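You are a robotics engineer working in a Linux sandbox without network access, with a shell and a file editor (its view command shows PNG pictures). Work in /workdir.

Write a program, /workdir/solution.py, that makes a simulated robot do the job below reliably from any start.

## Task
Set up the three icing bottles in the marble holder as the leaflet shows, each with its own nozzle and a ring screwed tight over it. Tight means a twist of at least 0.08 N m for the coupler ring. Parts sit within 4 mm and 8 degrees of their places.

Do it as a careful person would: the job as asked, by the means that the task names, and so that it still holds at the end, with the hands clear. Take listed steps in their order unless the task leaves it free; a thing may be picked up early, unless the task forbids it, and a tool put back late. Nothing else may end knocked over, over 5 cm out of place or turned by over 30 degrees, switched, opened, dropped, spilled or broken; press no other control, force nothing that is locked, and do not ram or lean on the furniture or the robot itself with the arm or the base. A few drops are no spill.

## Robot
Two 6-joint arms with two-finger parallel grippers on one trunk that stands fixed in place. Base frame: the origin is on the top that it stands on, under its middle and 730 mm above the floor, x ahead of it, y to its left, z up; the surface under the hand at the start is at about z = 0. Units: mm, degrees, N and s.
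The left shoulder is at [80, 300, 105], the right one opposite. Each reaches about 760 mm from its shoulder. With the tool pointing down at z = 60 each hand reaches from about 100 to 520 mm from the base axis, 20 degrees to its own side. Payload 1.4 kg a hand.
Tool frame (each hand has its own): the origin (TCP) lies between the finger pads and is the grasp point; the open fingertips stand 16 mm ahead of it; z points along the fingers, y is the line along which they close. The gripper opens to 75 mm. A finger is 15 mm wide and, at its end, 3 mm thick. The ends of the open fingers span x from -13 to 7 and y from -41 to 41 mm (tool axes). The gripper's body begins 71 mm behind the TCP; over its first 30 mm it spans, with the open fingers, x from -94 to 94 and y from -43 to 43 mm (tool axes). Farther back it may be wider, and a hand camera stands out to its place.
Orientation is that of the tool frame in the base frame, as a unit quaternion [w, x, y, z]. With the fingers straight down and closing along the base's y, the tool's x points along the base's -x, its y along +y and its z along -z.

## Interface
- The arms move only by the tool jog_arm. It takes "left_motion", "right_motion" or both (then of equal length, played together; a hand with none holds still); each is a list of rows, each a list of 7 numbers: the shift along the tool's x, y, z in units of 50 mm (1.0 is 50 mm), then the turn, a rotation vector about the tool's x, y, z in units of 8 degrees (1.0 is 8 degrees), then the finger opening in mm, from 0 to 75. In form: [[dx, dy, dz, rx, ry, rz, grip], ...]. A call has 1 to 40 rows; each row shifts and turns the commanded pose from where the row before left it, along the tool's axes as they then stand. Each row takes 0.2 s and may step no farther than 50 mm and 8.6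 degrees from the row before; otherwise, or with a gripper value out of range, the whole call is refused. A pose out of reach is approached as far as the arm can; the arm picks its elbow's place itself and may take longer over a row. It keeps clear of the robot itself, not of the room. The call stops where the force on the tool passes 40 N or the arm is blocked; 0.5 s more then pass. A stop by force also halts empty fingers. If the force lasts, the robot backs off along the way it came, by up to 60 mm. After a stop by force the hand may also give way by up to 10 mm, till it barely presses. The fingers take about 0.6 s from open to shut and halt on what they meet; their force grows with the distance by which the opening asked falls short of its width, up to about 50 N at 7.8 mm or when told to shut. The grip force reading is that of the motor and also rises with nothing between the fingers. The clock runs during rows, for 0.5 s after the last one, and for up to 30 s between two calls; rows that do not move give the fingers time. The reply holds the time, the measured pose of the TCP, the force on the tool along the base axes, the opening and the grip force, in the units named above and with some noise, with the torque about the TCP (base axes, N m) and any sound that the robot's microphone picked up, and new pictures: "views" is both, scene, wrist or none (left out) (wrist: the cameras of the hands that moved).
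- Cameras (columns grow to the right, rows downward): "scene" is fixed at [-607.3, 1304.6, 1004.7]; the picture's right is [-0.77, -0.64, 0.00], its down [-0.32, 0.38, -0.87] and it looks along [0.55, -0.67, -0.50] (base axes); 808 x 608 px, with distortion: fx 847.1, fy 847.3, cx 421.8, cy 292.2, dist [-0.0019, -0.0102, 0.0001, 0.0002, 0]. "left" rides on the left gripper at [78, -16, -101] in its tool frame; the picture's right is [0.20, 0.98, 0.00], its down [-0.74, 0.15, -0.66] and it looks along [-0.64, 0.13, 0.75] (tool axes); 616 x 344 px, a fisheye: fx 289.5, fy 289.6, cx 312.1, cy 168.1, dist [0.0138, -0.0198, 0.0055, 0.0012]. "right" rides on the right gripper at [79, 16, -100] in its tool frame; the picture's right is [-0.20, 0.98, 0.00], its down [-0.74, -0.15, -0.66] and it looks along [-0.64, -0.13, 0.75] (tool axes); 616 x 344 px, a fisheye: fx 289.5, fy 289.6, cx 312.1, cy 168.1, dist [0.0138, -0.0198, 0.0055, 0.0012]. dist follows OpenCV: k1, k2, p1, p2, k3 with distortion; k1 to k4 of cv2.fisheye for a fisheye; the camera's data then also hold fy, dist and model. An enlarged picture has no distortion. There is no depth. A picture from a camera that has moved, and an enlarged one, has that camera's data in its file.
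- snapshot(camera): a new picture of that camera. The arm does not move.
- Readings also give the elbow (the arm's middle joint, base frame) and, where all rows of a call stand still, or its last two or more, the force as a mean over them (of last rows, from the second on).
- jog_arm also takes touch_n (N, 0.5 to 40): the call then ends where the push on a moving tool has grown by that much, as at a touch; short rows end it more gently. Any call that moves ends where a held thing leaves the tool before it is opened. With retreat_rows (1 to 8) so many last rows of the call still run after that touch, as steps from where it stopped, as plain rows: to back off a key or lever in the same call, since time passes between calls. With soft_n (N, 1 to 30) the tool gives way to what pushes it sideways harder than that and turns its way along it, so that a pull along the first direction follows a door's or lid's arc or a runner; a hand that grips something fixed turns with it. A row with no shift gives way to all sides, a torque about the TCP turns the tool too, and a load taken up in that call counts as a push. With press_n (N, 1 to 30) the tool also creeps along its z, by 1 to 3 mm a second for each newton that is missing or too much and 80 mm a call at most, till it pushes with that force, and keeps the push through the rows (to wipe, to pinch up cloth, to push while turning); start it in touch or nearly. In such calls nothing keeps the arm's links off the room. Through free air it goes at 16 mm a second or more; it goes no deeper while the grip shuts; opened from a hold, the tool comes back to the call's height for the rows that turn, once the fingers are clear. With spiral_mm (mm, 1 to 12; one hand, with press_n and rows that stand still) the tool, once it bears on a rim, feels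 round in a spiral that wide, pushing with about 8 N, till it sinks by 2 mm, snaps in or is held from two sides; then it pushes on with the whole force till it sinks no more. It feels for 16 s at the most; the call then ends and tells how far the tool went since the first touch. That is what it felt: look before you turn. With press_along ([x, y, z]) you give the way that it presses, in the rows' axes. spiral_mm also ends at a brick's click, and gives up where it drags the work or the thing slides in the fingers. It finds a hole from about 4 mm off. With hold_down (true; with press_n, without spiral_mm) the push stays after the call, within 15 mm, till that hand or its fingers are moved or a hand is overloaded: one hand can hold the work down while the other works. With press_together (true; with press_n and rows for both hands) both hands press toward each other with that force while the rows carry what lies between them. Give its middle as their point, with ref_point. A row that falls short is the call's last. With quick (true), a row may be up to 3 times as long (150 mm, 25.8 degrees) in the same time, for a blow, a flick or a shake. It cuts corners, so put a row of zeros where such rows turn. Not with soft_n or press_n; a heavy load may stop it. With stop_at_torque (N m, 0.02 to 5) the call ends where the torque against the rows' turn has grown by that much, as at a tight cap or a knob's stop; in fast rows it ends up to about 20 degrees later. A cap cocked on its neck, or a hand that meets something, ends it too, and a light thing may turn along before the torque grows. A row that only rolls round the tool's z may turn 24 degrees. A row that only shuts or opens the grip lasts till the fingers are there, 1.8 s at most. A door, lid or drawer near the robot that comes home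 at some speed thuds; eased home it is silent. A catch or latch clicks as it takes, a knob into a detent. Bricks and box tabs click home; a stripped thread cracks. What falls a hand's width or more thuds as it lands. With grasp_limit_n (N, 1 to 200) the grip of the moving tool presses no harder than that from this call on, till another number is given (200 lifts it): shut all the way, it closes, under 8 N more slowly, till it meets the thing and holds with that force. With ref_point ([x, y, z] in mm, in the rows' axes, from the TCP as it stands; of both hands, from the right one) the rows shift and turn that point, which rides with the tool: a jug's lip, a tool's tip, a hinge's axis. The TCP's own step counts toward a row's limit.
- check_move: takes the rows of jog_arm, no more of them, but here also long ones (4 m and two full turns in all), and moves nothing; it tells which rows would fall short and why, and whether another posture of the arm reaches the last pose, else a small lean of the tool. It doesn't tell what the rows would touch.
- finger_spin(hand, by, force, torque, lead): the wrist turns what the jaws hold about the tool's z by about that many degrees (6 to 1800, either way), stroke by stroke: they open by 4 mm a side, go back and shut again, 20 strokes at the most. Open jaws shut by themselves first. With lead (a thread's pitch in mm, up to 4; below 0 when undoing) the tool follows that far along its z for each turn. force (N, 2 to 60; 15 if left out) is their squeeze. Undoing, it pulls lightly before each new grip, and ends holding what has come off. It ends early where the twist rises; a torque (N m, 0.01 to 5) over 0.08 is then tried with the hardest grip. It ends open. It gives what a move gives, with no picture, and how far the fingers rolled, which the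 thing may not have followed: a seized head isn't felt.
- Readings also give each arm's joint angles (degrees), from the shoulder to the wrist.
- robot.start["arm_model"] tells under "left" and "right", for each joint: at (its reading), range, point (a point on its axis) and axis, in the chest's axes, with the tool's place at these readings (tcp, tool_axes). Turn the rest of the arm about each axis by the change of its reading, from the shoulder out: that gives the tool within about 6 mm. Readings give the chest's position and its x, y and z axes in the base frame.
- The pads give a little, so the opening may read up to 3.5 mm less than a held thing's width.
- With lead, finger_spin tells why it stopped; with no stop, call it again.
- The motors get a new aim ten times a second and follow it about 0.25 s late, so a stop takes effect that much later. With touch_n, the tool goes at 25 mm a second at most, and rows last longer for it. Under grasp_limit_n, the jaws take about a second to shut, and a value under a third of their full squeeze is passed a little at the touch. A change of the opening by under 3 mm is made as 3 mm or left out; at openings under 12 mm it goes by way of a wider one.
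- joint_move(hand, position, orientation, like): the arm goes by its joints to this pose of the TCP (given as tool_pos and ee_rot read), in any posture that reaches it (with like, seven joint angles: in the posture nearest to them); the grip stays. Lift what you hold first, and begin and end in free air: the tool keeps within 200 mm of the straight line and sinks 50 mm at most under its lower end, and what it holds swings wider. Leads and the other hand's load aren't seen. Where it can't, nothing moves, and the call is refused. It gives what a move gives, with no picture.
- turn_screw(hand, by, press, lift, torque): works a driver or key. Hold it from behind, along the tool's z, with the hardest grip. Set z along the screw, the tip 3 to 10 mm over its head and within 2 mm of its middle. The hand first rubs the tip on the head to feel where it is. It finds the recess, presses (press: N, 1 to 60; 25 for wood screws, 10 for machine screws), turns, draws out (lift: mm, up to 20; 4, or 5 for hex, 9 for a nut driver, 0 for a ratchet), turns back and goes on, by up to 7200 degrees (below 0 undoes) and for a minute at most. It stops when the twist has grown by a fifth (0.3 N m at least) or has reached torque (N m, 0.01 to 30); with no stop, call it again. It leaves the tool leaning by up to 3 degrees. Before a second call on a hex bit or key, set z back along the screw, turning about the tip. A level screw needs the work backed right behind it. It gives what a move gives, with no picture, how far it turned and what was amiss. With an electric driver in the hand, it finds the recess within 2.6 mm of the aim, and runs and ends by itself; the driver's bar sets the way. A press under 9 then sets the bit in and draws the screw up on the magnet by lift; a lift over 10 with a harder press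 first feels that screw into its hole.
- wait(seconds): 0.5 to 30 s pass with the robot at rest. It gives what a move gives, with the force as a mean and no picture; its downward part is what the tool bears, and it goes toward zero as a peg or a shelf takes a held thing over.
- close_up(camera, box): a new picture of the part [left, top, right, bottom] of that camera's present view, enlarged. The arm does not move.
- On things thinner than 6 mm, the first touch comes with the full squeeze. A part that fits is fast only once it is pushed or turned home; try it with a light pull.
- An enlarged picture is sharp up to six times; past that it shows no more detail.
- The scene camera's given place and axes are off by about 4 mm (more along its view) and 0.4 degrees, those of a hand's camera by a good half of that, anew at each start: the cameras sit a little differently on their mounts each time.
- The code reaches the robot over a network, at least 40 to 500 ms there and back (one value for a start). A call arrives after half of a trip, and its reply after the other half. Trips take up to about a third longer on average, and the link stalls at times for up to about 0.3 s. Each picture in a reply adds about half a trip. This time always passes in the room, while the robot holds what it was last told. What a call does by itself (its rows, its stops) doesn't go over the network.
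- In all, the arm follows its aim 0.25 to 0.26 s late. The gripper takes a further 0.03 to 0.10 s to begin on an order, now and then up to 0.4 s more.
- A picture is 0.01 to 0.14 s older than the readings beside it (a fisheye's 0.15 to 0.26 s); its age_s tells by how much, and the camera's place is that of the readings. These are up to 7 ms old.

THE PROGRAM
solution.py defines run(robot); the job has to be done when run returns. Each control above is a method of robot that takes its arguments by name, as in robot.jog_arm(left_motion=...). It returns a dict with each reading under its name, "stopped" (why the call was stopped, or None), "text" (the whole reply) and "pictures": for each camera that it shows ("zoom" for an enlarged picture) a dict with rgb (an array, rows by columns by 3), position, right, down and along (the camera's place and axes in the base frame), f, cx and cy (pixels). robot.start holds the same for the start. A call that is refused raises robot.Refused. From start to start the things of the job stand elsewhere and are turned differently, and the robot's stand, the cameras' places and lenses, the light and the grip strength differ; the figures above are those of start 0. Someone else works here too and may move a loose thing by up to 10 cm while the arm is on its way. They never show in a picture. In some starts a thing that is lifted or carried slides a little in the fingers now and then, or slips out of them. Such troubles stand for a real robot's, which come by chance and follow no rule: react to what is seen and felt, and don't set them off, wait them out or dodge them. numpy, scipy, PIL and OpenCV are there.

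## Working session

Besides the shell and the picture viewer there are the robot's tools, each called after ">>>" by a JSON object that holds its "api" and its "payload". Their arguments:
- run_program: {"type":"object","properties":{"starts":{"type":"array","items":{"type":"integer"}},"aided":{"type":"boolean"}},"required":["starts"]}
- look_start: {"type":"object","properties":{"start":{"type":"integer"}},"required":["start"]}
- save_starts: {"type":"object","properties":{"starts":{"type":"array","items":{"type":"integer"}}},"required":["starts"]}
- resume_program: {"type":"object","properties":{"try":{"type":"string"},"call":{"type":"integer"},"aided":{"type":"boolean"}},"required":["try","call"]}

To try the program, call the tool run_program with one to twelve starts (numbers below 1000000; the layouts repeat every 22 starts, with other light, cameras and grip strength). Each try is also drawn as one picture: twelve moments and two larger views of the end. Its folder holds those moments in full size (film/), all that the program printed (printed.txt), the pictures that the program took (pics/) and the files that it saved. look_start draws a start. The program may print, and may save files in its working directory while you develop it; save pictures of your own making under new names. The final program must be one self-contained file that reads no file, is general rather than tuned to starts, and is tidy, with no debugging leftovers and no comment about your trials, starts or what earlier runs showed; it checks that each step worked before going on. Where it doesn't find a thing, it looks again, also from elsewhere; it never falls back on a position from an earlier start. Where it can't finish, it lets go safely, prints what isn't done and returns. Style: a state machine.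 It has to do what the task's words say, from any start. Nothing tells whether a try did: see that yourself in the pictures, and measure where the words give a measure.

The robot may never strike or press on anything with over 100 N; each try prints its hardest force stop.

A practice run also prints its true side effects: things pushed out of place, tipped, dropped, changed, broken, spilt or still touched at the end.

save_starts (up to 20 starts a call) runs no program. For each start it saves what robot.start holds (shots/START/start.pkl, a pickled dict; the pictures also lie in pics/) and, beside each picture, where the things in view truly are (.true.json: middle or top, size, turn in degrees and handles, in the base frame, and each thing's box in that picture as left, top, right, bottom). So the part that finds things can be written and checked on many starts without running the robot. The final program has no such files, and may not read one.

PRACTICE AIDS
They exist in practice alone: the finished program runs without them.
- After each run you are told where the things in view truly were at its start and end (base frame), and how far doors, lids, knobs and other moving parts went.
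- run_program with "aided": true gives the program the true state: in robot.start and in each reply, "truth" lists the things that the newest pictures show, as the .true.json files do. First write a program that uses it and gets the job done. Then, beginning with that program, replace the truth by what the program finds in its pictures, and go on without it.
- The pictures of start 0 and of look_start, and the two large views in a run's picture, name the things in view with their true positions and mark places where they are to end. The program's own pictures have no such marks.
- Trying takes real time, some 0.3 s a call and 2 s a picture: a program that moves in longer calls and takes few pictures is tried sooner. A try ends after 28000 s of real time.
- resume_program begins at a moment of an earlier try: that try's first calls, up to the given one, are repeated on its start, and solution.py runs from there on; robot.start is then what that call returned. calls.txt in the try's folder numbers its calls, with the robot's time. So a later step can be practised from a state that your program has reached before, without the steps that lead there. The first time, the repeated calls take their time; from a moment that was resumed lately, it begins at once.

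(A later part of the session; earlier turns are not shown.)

```bash
cd /workdir && cat src/p4_kinematics.py src/p7_planning.py
```

```text
# ---------------------------------------------------------------------------- kinematics

SIDES = {"left": 1, "right": -1}
JOINT_AXES = (2, 1, 1, 1, 2, 0)
LINKS = np.array([(20, 0, 105), (0, 0, 264), (245, 0, 60), (74, 0, 0), (0, 0, 0), (166.3, 0, -44)])
FLANGE = np.array([(0, 0, 1), (0, 1, 0), (-1, 0, 0)], float)
JOINTS_LOW = np.array([-140, -70, -61, -85, -82, -113]) * DEG
JOINTS_HIGH = np.array([140, 110, 80, 85, 82, 113]) * DEG
DRAWN_IN = np.array([0, -30, 0, 80, 0, 0]) * DEG
PINCH = np.array([-1.0, 0, 8])      # where the pads meet a part, in the tool frame
WIDE_OPEN = 75.0

# The robot as balls (x, y, z, radius): links in their own frames, the hand in the tool frame.
UPPER_ARM_BALLS = np.linspace((0, 0, 0, 42), (0, 0, 264, 42), 7)
FOREARM_BALLS = np.linspace((40, 0, 55, 38), (215, 0, 60, 31), 6)
WRIST_BALLS = np.array([(0, 0, 0, 38), (40, 0, 10, 34), (85, 0, 0, 34), (74, 0, 65, 40)])
PALM_BALLS = np.array([(-44, 0, z, 33) for z in (-110, -135)]
                      + [(x, y, -80, 17) for x in (-80, -44, -8) for y in (-30, 0, 30)])
CAMERA_BALLS = np.array([(85, -18, -111, 18), (60, -15, -116, 9), (38, -12, -119, 8), (14, -9, -122, 8)])
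FINGER_BALLS = np.array([(x, y, z, radius) for y, z, radius, xs in (
    (1.5, 13, 3, (3.5, -3)), (2.5, 2, 4, (3, -13)), (4, -11, 5, (2, -12, -25)),
    (7, -25, 7, (0, -20, -40)), (11, -42, 10, (-3, -30, -58)), (13, -60, 12, (-5, -32, -58, -84)))
    for x in xs])
MAST_BALLS = np.vstack([np.linspace((0, 0, 70, 32), (-165, 0, 546, 32), 14),
                        [(0, 0, 20, 56), (-163, 0, 610, 35), (-130, 0, 670, 75)]])


def foot(side):
    return np.array([60.0, 300.0 * side, 0])


def parked(side):
    return np.r_[30 * DEG * side, DRAWN_IN[1:]]


def camera_mount(side):
    right, along = np.array([.2024 * side, .9793, 0]), np.array([-.6432, .1333 * side, .754])
    return frame((78.3, -16.2 * side, -101), np.c_[right, np.cross(along, right), along])


def joints_of(side, degrees):
    """The six joint angles used here, from the seven that the robot reads."""
    a = np.asarray(degrees, float)
    return np.array([-side * a[0], a[1], a[3] - 90, a[4], side * (a[5] - 90), -side * a[6]]) * DEG


def link_poses(side, joints):
    """The poses of the six links and, last, of the tool."""
    place, rot, poses = foot(side), np.eye(3), []
    for k, axis in enumerate(JOINT_AXES):
        rot = rot @ turn(axis, joints[..., k])
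        poses.append(frame(place, rot))
        place = place + rot @ LINKS[k]
    return poses + [frame(place, rot @ FLANGE)]


def tool_pose(side, joints):
    return link_poses(side, joints)[-1]


def solve_joints(side, pose):
    """Inverse kinematics with the elbow up; NaN where the pose is out of reach."""
    rot = pose[..., :3, :3] @ FLANGE.T
    wrist = pose[..., :3, 3] - rot @ LINKS[5] - foot(side) - LINKS[0, 2] * UP
    yaw = np.arctan2(wrist[..., 1], wrist[..., 0])
    rest = turn(2, -yaw) @ rot
    swing = np.arcsin(np.clip(rest[..., 1, 0], -1, 1))
    pitch = (np.arctan2(-rest[..., 2, 0], rest[..., 0, 0]) + np.pi / 2) % (2 * np.pi) - np.pi / 2
    roll = np.arctan2(-rest[..., 1, 2], rest[..., 1, 1])
    out = np.hypot(wrist[..., 0], wrist[..., 1]) - LINKS[0, 0] - LINKS[3, 0] * np.cos(pitch)
    rise = wrist[..., 2] + LINKS[3, 0] * np.sin(pitch)
    upper, fore = norm(LINKS[1:3], axis=1)
    cosine = (out**2 + rise**2 - upper**2 - fore**2) / (2 * upper * fore)
    bend = np.arccos(np.where(np.abs(cosine) <= 1, cosine, np.nan))
    shoulder = np.arctan2(out, rise) - np.arctan2(fore * np.sin(bend), upper + fore * np.cos(bend))
    elbow = bend + np.arctan2(LINKS[2, 2], LINKS[2, 0]) - np.pi / 2
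    return np.stack([yaw, shoulder, elbow, pitch - shoulder - elbow, swing, roll], -1)


def hand_balls(side, gap):
    fingers = [(FINGER_BALLS + (0, gap / 2, 0, 0)) * (1, way, 1, 1) for way in (1, -1)]
    return np.vstack([PALM_BALLS, CAMERA_BALLS * (1, side, 1, 1)] + fingers)


def place_balls(pose, balls):
    centres = balls[:, :3] @ np.swapaxes(pose[..., :3, :3], -1, -2) + pose[..., None, :3, 3]
    return np.concatenate([centres, np.broadcast_to(balls[:, 3:], centres.shape[:-1] + (1,))], -1)


def link_balls(poses):
    return np.concatenate([place_balls(pose, balls) for pose, balls in
                           zip(poses[1:], (UPPER_ARM_BALLS, FOREARM_BALLS, WRIST_BALLS))], -2)


def arm_balls(side, joints, gap):
    poses = link_poses(side, joints)
    return np.vstack([link_balls(poses), place_balls(poses[-1], hand_balls(side, gap))])


# ------------------------------------------------------------------------------ planning

MARGIN = 18.0           # clearance kept on the way
AMPLE = 40.0            # clearance beyond this makes no difference
TRAVEL_HEIGHT = 130.0   # the hand and its load pass over anything that may stand on the table
EDGE_ROOM = 220.0       # a load is kept this far inside the table's edge where it can be
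SET_DOWN_COST = 6.0
ENTRY = {"bottle": 42.0, "nozzle": 24.0, "ring": 58.0}      # a part enters its seat from this high
SYMMETRY = {"bottle": 4, "nozzle": 24, "ring": 24}
FIXTURES = [block for side in SIDES.values() for block in (
    Block.upright(38, 102, 0, 12, at=foot(side)[:2]), Block.post(48, 0, 110, foot(side)[:2]))]
FIXTURES.append(Block.post(52, 0, 70))
SPREADING = (hand_balls(1, 1) - hand_balls(1, 0))[:, 1]     # how the hand's balls move as it opens


@dataclass
class Grip:
    pose: np.ndarray    # of the tool, in the part's frame
    width: float
    opening: float
    force: float
    cost: float


def grips(height, width, opening, force, tilts, arounds=(0,), cost=0.0, shallow=0.0):
    """Pads at this height on the part's axis; with a tilt the camera dips toward the part's foot."""
    return [Grip(frame(height * UP, turn(2, around * DEG) @ turn(1, (90 - tilt) * DEG) @ FLANGE)
                 @ frame(-PINCH - shallow * UP), width, opening, force,
                 cost + min(((tilt - 15) / 35)**2, 2.5)) for tilt in tilts for around in arounds]


def drag_grips(height, opening):
    """Rough holds for tight places: the hand may be canted, and may keep a little back."""
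    return [replace(grip, cost=grip.cost + abs(cant) / 4 + back / 2,
                    pose=frame((-back, 0, abs(cant) * DEG * opening / 2)) @ grip.pose
                    @ frame(PINCH, turn(0, cant * DEG)) @ frame(-PINCH))
            for grip in grips(height, 0, opening, 10, FROM_ABOVE)
            for cant in (0, 12, -12, 24, -24) for back in (0, 7)]


FROM_ABOVE = (-30, -20, -10, 0, 10, 20, 30, 38, 44, 49)
SIDE_ON = (-75, -60, -50, -42, 55, 62, 70, 80, 90)
FROM_BELOW = (131, 137, -125, -131, -137, -160, 180)
GRIPS = {"bottle": grips(70, 42, 70, 25, FROM_ABOVE) + grips(62, 42, 60, 45, SIDE_ON)
         + grips(35, 42, 60, 45, (-120, -105, -90, 105, 120, 132, 141), cost=1)
         + grips(98, 26.5, 50, 45, (30, 40, 50, 60, 68, 74), range(0, 90, 15), 2)
         + grips(102, 26.5, 44, 45, (79, 84), range(0, 90, 6), 2)
         + grips(102, 26.5, 35, 45, (-75, -60, -48, -38, 50, 70, 90, 105, 120), range(0, 90, 15), 5, 3),
         "nozzle": grips(14, 25, 48, 12, FROM_ABOVE) + grips(12, 25, 44, 12, SIDE_ON, shallow=3),
         "ring": grips(14, 36.5, 58, 12, FROM_ABOVE) + grips(11, 36.5, 54, 12, SIDE_ON)
         + grips(4, 36.5, 58, 12, FROM_BELOW)}
# A small part is dragged between the fingers, a lying bottle under their tips.
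DRAG_GRIPS = {"bottle": drag_grips(24, 14), "nozzle": drag_grips(0, 62), "ring": drag_grips(0, 58)}
SCREW_GRIPS = grips(12, 36.5, 52, 15, range(0, 90, 8))


def exposure(points, edges, room=EDGE_ROOM):
    """By how much the points lack this room to the table's edges, which are given as line equations."""
    return np.maximum(room + (points[..., :2] @ edges[:, :2].T + edges[:, 2]).max(-1), 0)


class Room:
    """The free space of one arm, with its fingers so far open and perhaps with a load."""

    def __init__(self, arm, blocks, gap, load, table_edges):
        self.arm, self.blocks, self.load, self.table_edges = arm, blocks + FIXTURES, load, table_edges
        self.balls = np.vstack([arm_balls(-arm.side, parked(-arm.side), WIDE_OPEN), MAST_BALLS])
        self.hand = hand_balls(arm.side, gap)
        if load:
            box = np.linspace(load.shape.points.min(0), load.shape.points.max(0), 3).T
            self.hand = np.vstack([self.hand, np.c_[apply(load.value, corners(*box)), np.ones(27)]])

    def clearance(self, joints, wider=0.0):
        """For each row of joints, the least distance to the table, things and the robot itself.

        The fingers may be opened wider, by another amount in each row."""
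        poses = link_poses(self.arm.side, joints)
        links, hand = link_balls(poses), place_balls(poses[-1], self.hand)
        hand[:, :len(SPREADING), :3] += SPREADING[:, None] * (poses[-1][:, :3, 1].T * wider).T[:, None]
        balls = np.concatenate([links[:, 3:], hand], 1)
        points, radii = balls[..., :3].reshape(-1, 3), balls[..., 3].ravel()
        # Fingertips and loads are meant to come close to the table.
        above = points[:, 2] - radii
        free = np.minimum(np.where(radii < 5, np.minimum(4 * above + 8, above + 14), above), AMPLE) + radii
        tree = cKDTree(points, balanced_tree=False, compact_nodes=False)
        for block in self.blocks:
            near = tree.query_ball_point(block.pose[:3, 3], norm(block.half) + 2 * AMPLE)
            free[near] = np.minimum(free[near], block.distance(points[near]))
        for ball in self.balls:
            near = tree.query_ball_point(ball[:3], ball[3] + 2 * AMPLE)
            free[near] = np.minimum(free[near], norm(points[near] - ball[:3], axis=1) - ball[3] - 8)
        upper, bulky = links[:, :len(UPPER_ARM_BALLS), None], hand[:, None, self.hand[:, 3] > 11]
        own = norm(upper[..., :3] - bulky[..., :3], axis=-1) - upper[..., 3] - bulky[..., 3]
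        return np.minimum((free - radii).reshape(balls.shape[:2]).min(1), own.min((1, 2)))

    def height(self, joints):
        hand = place_balls(tool_pose(self.arm.side, joints), self.hand)
        return (hand[..., 2] - hand[..., 3]).min(-1)

    def edge_risk(self, joints):
        """A cost for being near the table's edge: a wall may stand there, or a load fall off."""
        poses = link_poses(self.arm.side, joints)
        balls = np.concatenate([place_balls(poses[3], WRIST_BALLS), place_balls(poses[-1], self.hand)], 1)
        risk = 6 * exposure(balls, self.table_edges, balls[..., 3] + MARGIN).max(1)
        if self.load:
            risk += exposure((poses[-1] @ self.load.value)[:, :3, 3], self.table_edges)
        return risk

    def passable(self, start, end, height=-np.inf):
        line = np.linspace(start, end, int(np.abs(end - start).max() / (2 * DEG)) + 3)
        if self.height(line).min() < height:
            return False
        free = self.clearance(line)
        return free.min() >= min(MARGIN, free[0] - 2, free[-1] - 2)

    def exits(self, joints):
        """Ways up from these joints into free air, each with its cost; the last ones draw the arm in."""
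        pose = tool_pose(self.arm.side, joints)
        inward = unit((foot(self.arm.side) - pose[:3, 3]) * (1, 1, 0))
        shifts = np.array([rise * UP + pull * inward for rise in (0, 30, 60, 90, 130, 180)
                           for pull in (0, .6 * rise, 1.5 * rise, -.6 * rise)][3:])
        raised, leans = self.arm.solve(frame(shifts) @ pose, apply(pose, PINCH) + shifts, 60 * DEG)
        raised[0], leans[0] = joints, 0
        costs = norm(shifts, axis=1) + 4 * leans / DEG + 3 * self.edge_risk(raised)
        ways = [(cost, [stop]) for cost, stop in zip(costs, raised)
                if np.isfinite(cost) and self.passable(joints, stop)]
        drawn_in = np.r_[joints[0], DRAWN_IN[1:]]
        farther = next(([(500 + cost, [stop, drawn_in])] for cost, (stop,) in ways[::-1]
                        if self.passable(stop, drawn_in)), [])
        return [way for way in ways + farther if self.clearance(way[1][-1][None])[0] > MARGIN]

    def route(self, goal):
        """Joint positions that lead from where the arm is up, over and down to the goal."""
        pairs = sorted(itertools.product(self.exits(self.arm.joints), self.exits(goal)),
                       key=lambda pair: pair[0][0] + pair[1][0])
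        for detour in ([], [DRAWN_IN]):
            for (_, rising), (_, sinking) in pairs:
                stops = [rising[-1], *detour, sinking[-1]]
                if all(self.passable(a, b, TRAVEL_HEIGHT) for a, b in zip(stops, stops[1:])):
                    return rising + detour + sinking[::-1] + [goal]
        raise Setback(f"the {self.arm.name} arm has no free way")

    def rate(self, poses, pivots, most, openings):
        """Joints for tool poses, and costs for leaning, strained joints and tight room."""
        joints, leans = self.arm.solve(poses, pivots, most)
        costs, fine = np.full(len(poses), np.inf), np.isfinite(leans)
        if fine.any():
            free = self.clearance(joints[fine], openings[fine])
            spare = np.minimum(joints[fine] - JOINTS_LOW, JOINTS_HIGH - joints[fine])
            strain = (np.clip(1 - spare / (10 * DEG), 0, 1)**2).sum(1) + joints[fine, 4:]**2 @ (.3, .1)
            tight = np.where(free > 0, (np.maximum(18 - free, 0) / 6)**2 + np.maximum(4 - free, 0)**2, np.inf)
            costs[fine] = strain + tight + 8 * (leans[fine] / (most + 1e-6))**2
        return joints, costs


@dataclass
class Visit:
    """A way to bring a hand to a part's place."""
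    cost: float
    arm: Arm
    grip: Grip
    spin: np.ndarray    # the turn by which the part's symmetry is used
    way: np.ndarray     # from the place to where the hand comes in

    def tool(self, part_pose, share=0.0):
        return frame(share * self.way) @ part_pose @ self.spin @ self.grip.pose


def visits(room, pose, choices, symmetry, entry=None):
    """For each grip, all visits to a part: to set it down from the entry's height, or else to
    come at it with it in the camera's view and lift it."""
    spins = turned(2, np.arange(symmetry) * 2 * np.pi / symmetry)
    tools = np.array([pose @ spins @ grip.pose for grip in choices]).reshape(-1, 4, 4)
    pivots = tools[:, :3, 3] + tools[:, :3, :3] @ PINCH
    if entry:
        pivots[:], ways = pose[:3, 3], np.tile(entry * UP, (len(tools), 1))
        stations = [(0 * ways, 12), (ways / 2, 20), (ways, 24)]
    else:
        dipped = tools[:, 2:3, 0] < 0
        ways = unit(UP - 4 * tools[:, :3, 2] * dipped)
        ways *= np.clip((TRAVEL_HEIGHT + 10 - pivots[:, 2:]) / np.maximum(ways[:, 2:], .1), 70, 130)
        stations = [(0 * ways, 0), (0 * ways + 40 * UP, 28), (.4 * ways, 20), (ways, 28)]
    costs, openings = np.zeros(len(tools)), np.repeat([grip.opening for grip in choices], symmetry)
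    for shifts, most in stations:
        alive = np.flatnonzero(np.isfinite(costs))
        _, rated = room.rate(frame(shifts[alive]) @ tools[alive], (pivots + shifts)[alive],
                             most * DEG, openings[alive])
        costs[alive] = np.hypot(costs[alive], rated)
    return [[Visit(costs[k] + grip.cost, room.arm, grip, spin, ways[k])
             for k, spin in enumerate(spins, index * symmetry)] for index, grip in enumerate(choices)]


def cheapest(options):
    return min(options, key=lambda option: option.cost)


@dataclass
class Transfer:
    cost: float
    part: Thing
    pick: Visit
    place: Visit
    target: np.ndarray
    pocket: str = None      # none where the part is only set down on the table


def plan_transfer(world, part, pocket, hold=None, set_down=False):
    """The first move of the cheapest way to a part's seat, if need be by way of the table.

    A part that is in a hand already starts from that hold."""
    choices = ([hold] if hold else []) + GRIPS[part.kind]

    def best_visits(pose, entry=None, left_out=()):
        return [cheapest(options) for arm in world.arms for options in
                visits(world.room(arm, 0, [part, *left_out]), pose, choices, SYMMETRY[part.kind], entry)]

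    def link(picks, places, target, further=0.0, into=None):
        return cheapest([Transfer(pick.cost + place.cost + further, part, pick, place, target, into)
                         for pick, place in zip(picks, places)])

    seat = world.seat(part.kind, pocket)
    there = best_visits(seat, ENTRY[part.kind], world.stack(pocket))
    under = world.stack(pocket) if world.at_seat(part, pocket) else ()
    here = best_visits(part.pose, left_out=under) if not hold else [
        replace(visit, cost=0 if visit.grip is hold and visit.arm is part.carrier else np.inf)
        for visit in there]
    options = [link(here, there, seat, np.inf if set_down else 0, pocket)]
    if options[0].cost > cheapest(here).cost + cheapest(there).cost + SET_DOWN_COST:
        spots = [(spot, best_visits(spot, 30), best_visits(spot)) for spot in world.free_spots(part)]
        to_go = [link(picks, there, seat).cost for _, _, picks in spots]
        to_go = [min([cost] + [link(picks, places, spot, rest + SET_DOWN_COST).cost
                               for (spot, places, _), rest in zip(spots, to_go)])
                 for (_, _, picks), cost in zip(spots, to_go)]
        options += [link(here, places, spot, rest + SET_DOWN_COST)
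                    for (spot, places, _), rest in zip(spots, to_go)]
    return cheapest(options)


def drag_place(part, way):
    """Where a part is held to be dragged: a little to its free side, and clear of the table."""
    return frame(np.maximum(part.middle + 4 * unit(way), (-np.inf, -np.inf, 10.5)))


def plan_drag(world, part):
    """For a part that lies against something: a visit to it, and a way along the table that leads clear."""
    def room_along(way):
        points = np.linspace(part.middle, part.middle + way, 5)
        return np.min([block.distance(points) for block in world.blocks(part) + FIXTURES], 0).sum()

    options = []
    for way in sorted(circle(50, 0, count=12), key=room_along)[-2:]:
        place, choices = drag_place(part, way), DRAG_GRIPS[part.kind]
        for arm in world.arms:
            here, there = (itertools.chain(*visits(world.room(arm, 0, [part]), pose, choices, 48))
                           for pose in (place, frame(way) @ place))
            options += [(visit.cost + min(end.cost, 20), visit, way) for visit, end in zip(here, there)]
    cost, visit, way = min(options, key=lambda option: option[0])
    if np.isinf(cost):
        raise Setback(f"no hand can get at the {part.name}")
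    return visit, way


def plan_laying(world, part):
    """A tool pose at which the held part just touches a free place of the table."""
    arm, tools = part.carrier, []
    for spot, pitch in itertools.product(world.free_spots(part), range(20, 111, 5)):
        x, y, _ = spot[:3, 3] - foot(arm.side)
        tool = frame(spot[:3, 3] * (1, 1, 0), turn(2, np.arctan2(y, x)) @ turn(1, pitch * DEG) @ FLANGE)
        lowest = apply(tool @ part.value, part.shape.points)[:, 2].min()
        tools.append(frame(max(1 - lowest, 19) * UP) @ tool)
    tools = np.reshape(tools, (-1, 4, 4))
    costs = world.room(arm, arm.gap).rate(tools, tools[:, :3, 3], 0, np.full(len(tools), 25))[1]
    if np.isinf(costs).all():
        raise Setback(f"the {part.name} cannot be set down")
    return tools[np.argmin(costs + [20 * lean(tool @ part.value) for tool in tools])]


@dataclass
class Strokes:
    """The hand comes in by the visit and swings about the ring from back to forth, clockwise."""
    cost: float
    visit: Visit
    back: float
    forth: float


def plan_strokes(world, ring):
    count, options = 48, []
    openings = np.full(count, SCREW_GRIPS[0].opening)
    for arm in world.arms:
        room = world.room(arm, 0, world.stack(ring.pocket))
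        for around in visits(room, ring.pose, SCREW_GRIPS, count):
            tools = np.array([visit.tool(frame(-4 * UP) @ ring.pose) for visit in around])
            joints, costs = room.rate(tools, tools[:, :3, 3], 0, openings)
            costs = np.maximum(costs, room.rate(frame(7 * UP) @ tools, tools[:, :3, 3], 0, openings)[1])
            smooth = np.abs(joints - np.roll(joints, 1, axis=0)).max(1) < 25 * DEG
            for index, visit in enumerate(around):
                fine = np.roll(smooth & (costs < 1.5 * costs.min() + 1.5), -index)
                back = np.cumprod(fine[:10]).sum() - 1
                forth = np.cumprod(fine[:-10:-1]).sum()
                if fine[0] and back + forth:
                    options.append(Strokes(visit.cost + 30 / (back + forth), visit,
                                           back * 2 * np.pi / count, -forth * 2 * np.pi / count))
    if not options or np.isinf(cheapest(options).cost):
        raise Setback(f"no hand can turn the ring on the {ring.pocket} bottle")
    return cheapest(options)


def viewpoint(world, arm, points, distance):
    """Joints, in free air and unlike earlier ones, from which the hand's camera sees the points best."""
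    joints = world.random.uniform((-120, -35, -55, 20, -45, -70), (120, 55, 40, 82, 45, 70), (6000, 6)) * DEG
    cameras = tool_pose(arm.side, joints) @ arm.camera.value
    rays = points - cameras[:, None, :3, 3]
    right, down, along = np.moveaxis(unit(rays) @ cameras[:, :3, :3], -1, 0)
    # The fingers fill the lower middle of the picture.
    in_view = (along > .62) & (down > -.5) & (down < .3 * np.abs(right) - .14)
    steep = np.clip(-unit(rays)[..., 2], 0, .7)
    score = (in_view * steep * np.exp(-np.log(norm(rays, axis=-1) / distance)**2)).mean(1)
    for earlier in arm.viewpoints:
        score *= np.tanh(norm(joints - earlier, axis=1) / (45 * DEG))
    best = np.argsort(-score)[:600]
    room, joints = world.room(arm, WIDE_OPEN), joints[best]
    safe = (room.height(joints) > TRAVEL_HEIGHT + 15) & (room.clearance(joints) > AMPLE - 5)
    score = score[best] * safe * np.exp(-room.edge_risk(joints) / 50)
    return score.max(), joints[score.argmax()]
```

```bash
cd /workdir && sed -n 1,260p src/p9_job.py
```

```text
# ----------------------------------------------------------------------------------- job

MOST_SETBACKS, MOST_LOOKS = 16, 20      # in a row, without getting a step further
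GONE_AFTER = 160                        # looks in vain, after which the job goes on without a part
# Heights over its seat by which a part goes down; it is lined up at the first.
DESCENT = {"bottle": (35, 20, 0), "nozzle": (19, 0), "ring": (54, 38, 18, 7, 0)}
GUIDED = {"bottle": 10, "nozzle": 4, "ring": 13}    # from this height a part slides home by itself
# Shifts along and across the pads at which a part that has caught on a rim is tried again.
ASIDE = ((1.2, 0), (-1.2, 0), (2.2, 0), (.5, 1.2), (.5, -1.2), (-2.2, 0), (1.8, 1), (1.8, -1))
LEEWAY = {"bottle": 1.5, "nozzle": 2.5, "ring": 1}  # the scale of those shifts
TIGHT_TORQUE = .2       # N m; well over the 0.08 asked for, since the reading is rough


def in_fingers(pose, loose=1.0):
    """How unsure a held part's pose is: it can slide between the pads and swing about them, and
    a bottle that is held by its neck can twist."""
    by_neck = apply(inv(pose), PINCH)[2] > NECK_HEIGHT
    twist = np.r_[0, 0, 0, pose[:3, 2]] * by_neck * 7 * DEG
    mm, degrees = loose * np.array([(2.5, .5, 2.5), (1.5, 5, 1.5)])
    return doubt(mm, degrees, pose[:3, 3] - PINCH) + np.outer(twist, twist)


class Job:
    """The state machine.  Each state is a method that returns the next state."""

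    def __init__(self, robot):
        self.robot, self.world = robot, World(robot)
        self.troubles = (Setback, robot.Refused)
        self.pocket = None      # the colour of the pocket being worked on
        self.move = None        # the transfer under way
        self.hold = None        # how its part was taken up: its pose in the tool frame
        self.jams = 0           # how often it did not go in from this hold
        self.strokes = None     # the screwing under way
        self.tight = set()      # pockets whose ring is tight
        self.calibrated = False
        self.setbacks = 0       # since the last step that was done

    def run(self):
        state = self.raise_hands
        while state:
            try:
                state = state()
            except self.troubles as trouble:
                print(f"Setback in {state.__name__}: {trouble}")
                self.setbacks += 1
                state = self.recover if self.setbacks < MOST_SETBACKS else self.give_up

    # ---- common moves

    def go(self, arm, joints):
        for other in self.world.arms:
            if other is not arm:
                self.park(other)
        arm.travel(self.world.room(arm, arm.gap).route(joints))

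    def go_to(self, arm, pose, pivot=PINCH):
        joints, leans = arm.solve(pose[None], apply(pose, pivot)[None], 35 * DEG, DEG)
        if np.isinf(leans[0]):
            raise Setback(f"the {arm.name} arm does not reach its place")
        self.go(arm, joints[0])

    def park(self, arm):
        if np.abs(arm.joints - parked(arm.side)).max() > 6 * DEG:
            arm.travel(self.world.room(arm, arm.gap).route(parked(arm.side)))

    def look_at(self, points, distance, arms=None):
        """Takes the hand that sees the points best to where it does, and returns its view."""
        score, joints, arm = max(((*viewpoint(self.world, arm, points, distance), arm)
                                  for arm in arms or self.world.arms), key=lambda option: option[0])
        if score <= 0:
            raise Setback("no hand can look there")
        arm.viewpoints.append(joints)
        self.go(arm, joints)
        return self.world.hand_view(arm)

    def unsure(self):
        parts = [part for part in self.world.parts if part.found or part.vain_looks < GONE_AFTER]
        return [thing for thing in [self.world.holder] + parts if thing.trust < KNOWN]

    def held(self):
        return next((part for part in self.world.parts if isinstance(part.carrier, Arm)), None)

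    # ---- finding things

    def raise_hands(self):
        for arm in self.world.arms:
            self.world.find_mount(self.world.hand_view(arm), arm)
            arm.travel([*arm.line(frame(170 * UP) @ arm.pose), parked(arm.side)])
        return self.search

    def survey(self):
        """Looks over the table with the scene camera, piece by piece."""
        world = self.world
        world.study(world.scene_view())
        for x, y in itertools.product((180, 540), (0, 400, -400)):
            if not all(thing.found for thing in world.things):
                view = world.close_view(np.array([x, y, 20]), 250)
                if view:
                    world.study(view)

    def calibrate(self):
        world = self.world
        for arm in world.arms:
            for distance in (380, 300, 240):
                world.study(self.look_at(apply(world.holder.pose, HOLDER.points), distance, [arm]))
                if not world.holder.found:
                    return self.search
        self.calibrated = True
        return self.search

    def search(self):
        world = self.world
        vain = Counter()
        for look in range(MOST_LOOKS):
            if world.holder.found and not self.calibrated:
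                return self.calibrate
            if not self.unsure():
                return self.choose
            thing = self.unsure()[0]
            thing.vain_looks += 1
            if thing.found:
                world.study(self.look_at(thing.middle[None], 170 + 1.2 * thing.shape.radius))
                vain[thing] += 1
                if thing.trust == DOUBTFUL and vain[thing] % 4 == 0:
                    world.lose(thing)
            elif look % 6 == (0 if thing.last_known is None else 3):
                self.survey()
            else:
                thing.fallen |= look > (8 if thing.last_known is None else 1) and thing in world.parts
                world.study(self.look_at(world.unsearched(thing.last_known, 60 + 40 * look), 300))
        raise Setback("not found: " + ", ".join(thing.name for thing in self.unsure()))

    # ---- moving a part

    def choose(self):
        world = self.world
        if self.unsure():
            return self.search
        if self.held():
            return self.replan
        for pocket in POCKET_X:
            while any(world.adopt(part, pocket) for part in world.next_parts(pocket)):
                self.tight.discard(pocket)
        self.tight = set(filter(world.complete, self.tight))
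        pockets = [pocket for pocket in POCKET_X
                   if pocket not in self.tight and (world.complete(pocket) or world.next_parts(pocket))]
        pockets.sort(key=lambda pocket: -min(
            norm(world.seat("bottle", pocket)[:3, 3] - foot(side)) for side in SIDES.values()))
        if not pockets:
            return self.inspect
        for self.pocket in pockets:
            if world.complete(self.pocket):
                return self.engage
        # The leaflet's steps go in their order, unless a part turns out to be stuck.
        steps = {pocket: len(world.stack(pocket)) for pocket in pockets}
        for self.pocket in sorted(pockets, key=steps.get):
            if steps[self.pocket] == min(steps.values()) or self.setbacks > MOST_SETBACKS // 2:
                self.move = cheapest(plan_transfer(world, part, self.pocket)
                                     for part in world.next_parts(self.pocket))
                if np.isfinite(self.move.cost):
                    return self.approach
        if lean(self.move.part.pose) > 60 * DEG:
            return self.drag_clear
        raise Setback(f"no hand can bring the {self.move.part.name} to its place")

    def drag_clear(self):
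        """Slides a fallen part away from what it lies against, so that the fingers fit round it."""
        world, part = self.world, self.move.part
        visit, way = plan_drag(world, part)
        arm = visit.arm
        self.go_to(arm, visit.tool(drag_place(part, way), 1))
        arm.set_grip(visit.grip.opening)
        for share in (.4, .1):
            if world.study(world.hand_view(arm))[part] is False:
                raise Setback(f"the {part.name} is not where it was")
            arm.settle(visit.tool(drag_place(part, way), share), within=1 + 7 * share)
        arm.follow(arm.line(visit.tool(drag_place(part, way))), 5)
        arm.set_grip(0, visit.grip.force)
        arm.follow(arm.line(frame(way) @ visit.tool(drag_place(part, way))), 5)
        arm.set_grip(visit.grip.opening)
        part.put(frame(way) @ part.pose, resting(20, 30))
        raise Setback(f"the {part.name} could not be taken where it lay")

    def replan(self):
        """Goes on with a part that is still held, or sets it down to take it anew."""
        held = self.held()
        hold = replace(self.move.pick.grip, pose=inv(held.value), width=held.carrier.gap)
        due = held in self.world.next_parts(self.pocket)
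        for set_down in (self.jams > 1 or not due, not due):
            move = plan_transfer(self.world, held, self.pocket, hold, set_down)
            if np.isfinite(move.cost):
                self.move = move
                return self.carry
        return self.put_down

    def approach(self):
        world, part, pick = self.world, self.move.part, self.move.pick
        arm, planned = pick.arm, part.pose
        self.go_to(arm, pick.tool(planned, 1))
        arm.set_grip(pick.grip.opening)
        if world.study(world.hand_view(arm))[part] is False:
            raise Setback(f"the {part.name} is not where it was")
        if self.unsure() or norm((part.pose - planned)[:3, 3]) > 12:
            return self.choose
        arm.settle(pick.tool(part.pose, .4), within=4)
        if not world.observe(world.hand_view(arm), part):
            raise Setback(f"the {part.name} is not where it was")
        arm.settle(pick.tool(part.pose, .1), within=2.5)
        arm.settle(pick.tool(part.pose))
        return self.grasp

    def check_hold(self):
        grip, arm = self.move.pick.grip, self.move.pick.arm
        if not grip.width - 5 < arm.gap < grip.width + 3:
            raise Setback(f"the {self.move.part.name} is not held well: the opening is {arm.gap} mm")

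    def measure_hold(self):
        """Looks how the part sits in the fingers.  Returns the view."""
        world, part = self.world, self.move.part
        view = world.hand_view(self.move.pick.arm)
        self.check_hold()
        part.reset(self.hold, in_fingers(self.hold))
        if not world.observe(view, part) or norm(apply(part.value @ inv(self.hold), PINCH) - PINCH) > 7:
            self.find_in_fingers(view, part)
        return view

    def find_in_fingers(self, view, part):
        """Looks for a part that has slid far along its axis or swung about the pads."""
        world, before, found = self.world, part.value, []
        for slide, swing in itertools.product((0, .25, .5, .75), (0, 30, -30, 60, -60)):
            guess = (frame(PINCH, turn(1, swing * DEG)) @ frame(-PINCH) @ before
                     @ frame(-slide * part.shape.radius * UP))
            part.reset(guess, in_fingers(guess, 2))
            sighting = world.sight(view, part, world.others(part))
            if sighting.shown > ENOUGH_SHOWN and sighting.match > FAINT_MATCH:
                found.append((sighting.match, inv(part.carrier.pose) @ sighting.pose))
        _, self.hold = max(found, key=lambda item: item[0], default=(0, before))
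        part.reset(self.hold, in_fingers(self.hold))

    def grasp(self):
        part, pick = self.move.part, self.move.pick
        pick.arm.set_grip(0, pick.grip.force)
        self.check_hold()
        self.hold, self.jams = inv(pick.grip.pose), 0
        part.put(self.hold, in_fingers(self.hold), pick.arm)
        pick.arm.travel(pick.arm.line(frame(40 * UP) @ pick.arm.pose), 12)
        self.measure_hold()
        return self.carry

    def over_target(self, height):
        """The tool's pose that has the held part so high over its target, and the pivot for it."""
        move = self.move
        if move.pocket:
            move.target = self.world.seat(move.part.kind, move.pocket)
        hold = move.part.value
        return frame(height * UP) @ move.target @ move.place.spin @ inv(hold), hold[:3, 3]

    def check_seat(self, view):
        """Measures the holder and all that is set up in it."""
        world = self.world
```

```bash
cd /workdir && sed -n 260,505p src/p9_job.py
```

```text
        world = self.world
        verdicts = [world.observe(view, world.holder, ENOUGH_SHOWN)]
        verdicts += [world.observe(view, part, FAIRLY_SHOWN) for part in world.parts if part.pocket]
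        if False in verdicts and not any(verdicts):
            world.distrust(world.holder)
            raise Setback("the holder is not where it was")

    def carry(self):
        self.go_to(self.move.place.arm, *self.over_target(self.move.place.way[2] + 12))
        self.check_seat(self.measure_hold())
        return self.insert

    def insert(self):
        move, arm = self.move, self.move.place.arm
        first, *heights = DESCENT[move.part.kind] if move.pocket else (20, 0)
        for _ in range(3):
            arm.settle(*self.over_target(first))
            self.check_seat(self.measure_hold())
            pose, pivot = self.over_target(first)
            if norm((apply(pose, pivot) - apply(arm.pose, pivot))[:2]) < 1.5:
                break
        guided = GUIDED[move.part.kind] if move.pocket else first
        for height in heights:
            if self.lower(height, ASIDE if move.pocket else ()) > max(height + 5, guided):
                self.jams += 1
                raise Setback(f"the {move.part.name} does not go down")
        return self.release

    def lower(self, height, retries):
        """Lowers the held part; where it catches on a rim, lifts it and tries a little aside.

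        Returns the height that it got to, or infinity if it has caught and shifted in the fingers.
        Having dropped past a rim counts in its favour."""
        arm = self.move.place.arm
        width, leeway = arm.gap, LEEWAY[self.move.part.kind] * (-1)**self.jams

        def joints(level, shift=0 * UP):
            pose, pivot = self.over_target(level)
            return arm.line(frame(shift) @ pose, pivot)[-1]

        arm.follow(arm.line(*self.over_target(height - 1.5)), 6)
        rim = reached = self.held_height()
        for along, across in retries:
            if reached < height + 2.5:
                break
            if abs(arm.gap - width) > 1:
                return np.inf
            above, closing = self.held_height() + 4, arm.pose[:3, 1]
            shift = (along * np.cross(UP, closing) + across * closing) * leeway
            arm.follow([joints(above), joints(above, shift), joints(height - 2, shift),
                        joints(height - 2, -shift), joints(height - 2)], 3)
            reached = self.held_height()
            if reached < rim - 5:
                reached -= 3
        return reached

    def held_height(self):
        self.check_hold()
        return (self.move.part.pose - self.move.target)[2, 3]

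    def release(self):
        move, part, arm = self.move, self.move.part, self.move.place.arm
        arm.set_grip(min(move.pick.grip.width + 18, move.pick.grip.opening))
        if move.pocket:
            base, place = self.world.base(part.kind, move.pocket)
            part.put(place, doubt(2, 4), base)
        else:
            part.put(move.target, resting(12, 8))
            self.world.distrust(part)
        part.fallen = True
        arm.travel(arm.line(frame(move.place.way) @ arm.pose), 12)
        return self.verify if move.pocket else self.search

    def shows_seated(self, part, arm):
        """Whether the part is seen on its seat, from where the hand is or else from elsewhere."""
        world = self.world
        for look in range(3):
            view = self.look_at(part.middle[None], 200) if look else world.hand_view(arm)
            for thing in dict.fromkeys((world.holder, part.carrier)):
                world.observe(view, thing)
            if world.observe(view, part) and world.adopt(part, self.pocket):
                return True
        part.put(part.pose, doubt(3, 6))
        part.pocket = None
        world.distrust(part)
        return False

    def verify(self):
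        if not self.shows_seated(self.move.part, self.move.place.arm):
            raise Setback(f"the {self.move.part.name} does not sit in its place")
        self.setbacks = 0
        return self.choose

    # ---- screwing

    @property
    def ring(self):
        return next(part for part in self.world.stack(self.pocket) if part.kind == "ring")

    def engage(self):
        self.strokes = plan_strokes(self.world, self.ring)
        visit = self.strokes.visit
        self.go_to(visit.arm, visit.tool(self.ring.pose, 1))
        visit.arm.set_grip(visit.grip.opening)
        for share in (.5, 0):
            self.check_seat(self.world.hand_view(visit.arm))
            visit.arm.settle(visit.tool(self.ring.pose, share), within=1.2 + 4 * share)
        return self.tighten

    def swing(self, start, end):
        """Joint positions that take the hand round the ring from one angle to another."""
        visit, axis = self.strokes.visit, self.ring.carrier.pose @ frame(self.ring.value[2, 3] * UP)
        poses = visit.tool(axis @ turned(2, np.linspace(start, end, 16)))
        joints, leans = visit.arm.solve(poses, poses[:, :3, 3] + poses[:, :3, :3] @ PINCH, 20 * DEG, .5 * DEG)
        if np.isinf(leans).any():
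            raise Setback(f"the {visit.arm.name} arm does not reach round the ring")
        return joints

    def stroke(self, angle, start, end, **options):
        """Swings the open hand from its angle to the start, grips the ring and turns it.

        Returns the angle that it got to, and whether the twist stopped it."""
        arm, grip, ring = self.strokes.visit.arm, self.strokes.visit.grip, self.ring
        arm.travel(self.swing(angle, start))
        arm.set_grip(0, grip.force)
        if abs(arm.gap - grip.width) > 4:
            raise Setback(f"the ring is not held well: the opening is {arm.gap} mm")
        before = arm.pose
        stopped = arm.follow(self.swing(start, end), 26, **options)
        angle = start + offset(arm.pose, before)[5]
        if stopped:
            arm.follow(self.swing(angle, angle + np.sign(end - start) * 9 * DEG), 8)
        arm.set_grip(grip.opening)
        risen = (angle - start) / (2 * np.pi) / THREAD_TURNS * THREAD_DEPTH
        loose = SEAT_HEIGHT["ring"]
        ring.value[2, 3] = np.clip(ring.value[2, 3] + risen, loose - THREAD_DEPTH, loose)
        return angle, bool(stopped)

    def let_go_of_ring(self, angle):
        """Draws the open hand back and measures how far down its thread the ring is."""
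        arm, ring = self.strokes.visit.arm, self.ring
        arm.travel(self.swing(angle, 0))
        arm.travel(arm.line(frame(.5 * self.strokes.visit.way) @ arm.pose), 16)
        ring.reset(ring.value, doubt((.5, .5, 3), 3))
        if not self.shows_seated(ring, arm):
            raise Setback(f"the ring does not sit on the {self.pocket} bottle")
        return SEAT_HEIGHT["ring"] - ring.value[2, 3]

    def tighten(self):
        """Turns the ring clockwise until a fresh stroke is stopped by its twist at once."""
        back, forth = self.strokes.back, self.strokes.forth
        done, angle, stops = 0.0, 0.0, 0
        while done < 2 * np.pi * (THREAD_TURNS + 1.5) and not (stops > 1 and back - angle < 25 * DEG):
            angle, stopped = self.stroke(angle, back, forth, stop_at_torque=TIGHT_TORQUE)
            done, stops = done + back - angle, stops + 1 if stopped else 0
        depth = self.let_go_of_ring(angle)
        if stops < 2:
            raise Setback(f"the ring on the {self.pocket} bottle does not get tight")
        if depth < THREAD_DEPTH - 3:
            return self.unscrew
        self.tight.add(self.pocket)
        self.setbacks = 0
        return self.choose

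    def unscrew(self):
        """Turns back a ring that binds before it is home, so that its thread can take anew."""
        visit, back, forth = self.strokes.visit, self.strokes.back, self.strokes.forth
        visit.arm.settle(visit.tool(self.ring.pose))
        angle = 0.0
        for _ in range(int(2.5 * np.pi / (back - forth)) + 1):
            angle, _ = self.stroke(angle, forth, back)
        self.let_go_of_ring(angle)
        raise Setback(f"the ring on the {self.pocket} bottle bound before it was home")

    # ---- setbacks and ending

    def still_holds(self, arm):
        """Whether a hand bears its part, rather than having lost it or let it slide to the table."""
        world, part = self.world, self.held()
        if not part or part.carrier is not arm:
            return False
        if arm.gap > 10:
            self.find_in_fingers(world.hand_view(arm), part)
            if lean(part.pose) > 10 * DEG or part.pose[2, 3] > 6:
                return True
        part.fallen = True
        world.lose(part)
        return False

    def recover(self):
        """Finds out what the hands hold, and takes them up out of the way."""
        for arm in self.world.arms:
            arm.jog([arm.aim] * 3)
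            if not self.still_holds(arm) and arm.grip == 0:
                arm.set_grip(min(max(arm.gap, 30) + 18, WIDE_OPEN))
            if arm.pose[2, 3] < 200:
                arm.travel(arm.line(frame(50 * UP) @ arm.pose), 12)
        part = self.move and self.move.part
        if part and not part.pocket and part is not self.held():
            if part.carrier:
                self.world.lose(part)
            else:
                self.world.distrust(part)
        return self.search

    def inspect(self):
        world = self.world
        middles = [world.holder.middle] + [part.middle for part in world.parts if part.pocket]
        world.study(self.look_at(np.array(middles), 260))
        return self.search if self.unsure() else self.finish

    def put_down(self):
        """Lays what is held on a free place, as nearly upright as the hand can, and lets go."""
        world, part = self.world, self.held()
        arm, tool = part.carrier, plan_laying(world, part)
        self.go_to(arm, frame(50 * UP) @ tool)
        arm.follow(arm.line(tool), 6)
        arm.set_grip(min(arm.gap + 25, WIDE_OPEN))
        part.fallen = True
        world.lose(part)
        arm.travel(arm.line(frame(50 * UP) @ tool), 12)
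        return self.search

    def give_up(self):
        with suppress(*self.troubles):
            if self.held():
                self.put_down()
        for arm in self.world.arms:
            with suppress(*self.troubles):
                if arm.grip == 0:
                    arm.set_grip(min(arm.gap + 18, WIDE_OPEN))
        return self.finish

    def finish(self):
        for arm in self.world.arms:
            with suppress(*self.troubles):
                self.park(arm)
        for pocket in POCKET_X:
            count = len(self.world.stack(pocket))
            steps = ["the bottle is not in the holder", "its nozzle is not on", "its ring is not on"][count:]
            if steps or pocket not in self.tight:
                print(f"Not done, {pocket}: " + ", ".join(steps or ["its ring is not tight"]))


def run(robot):
    Job(robot).run()
```

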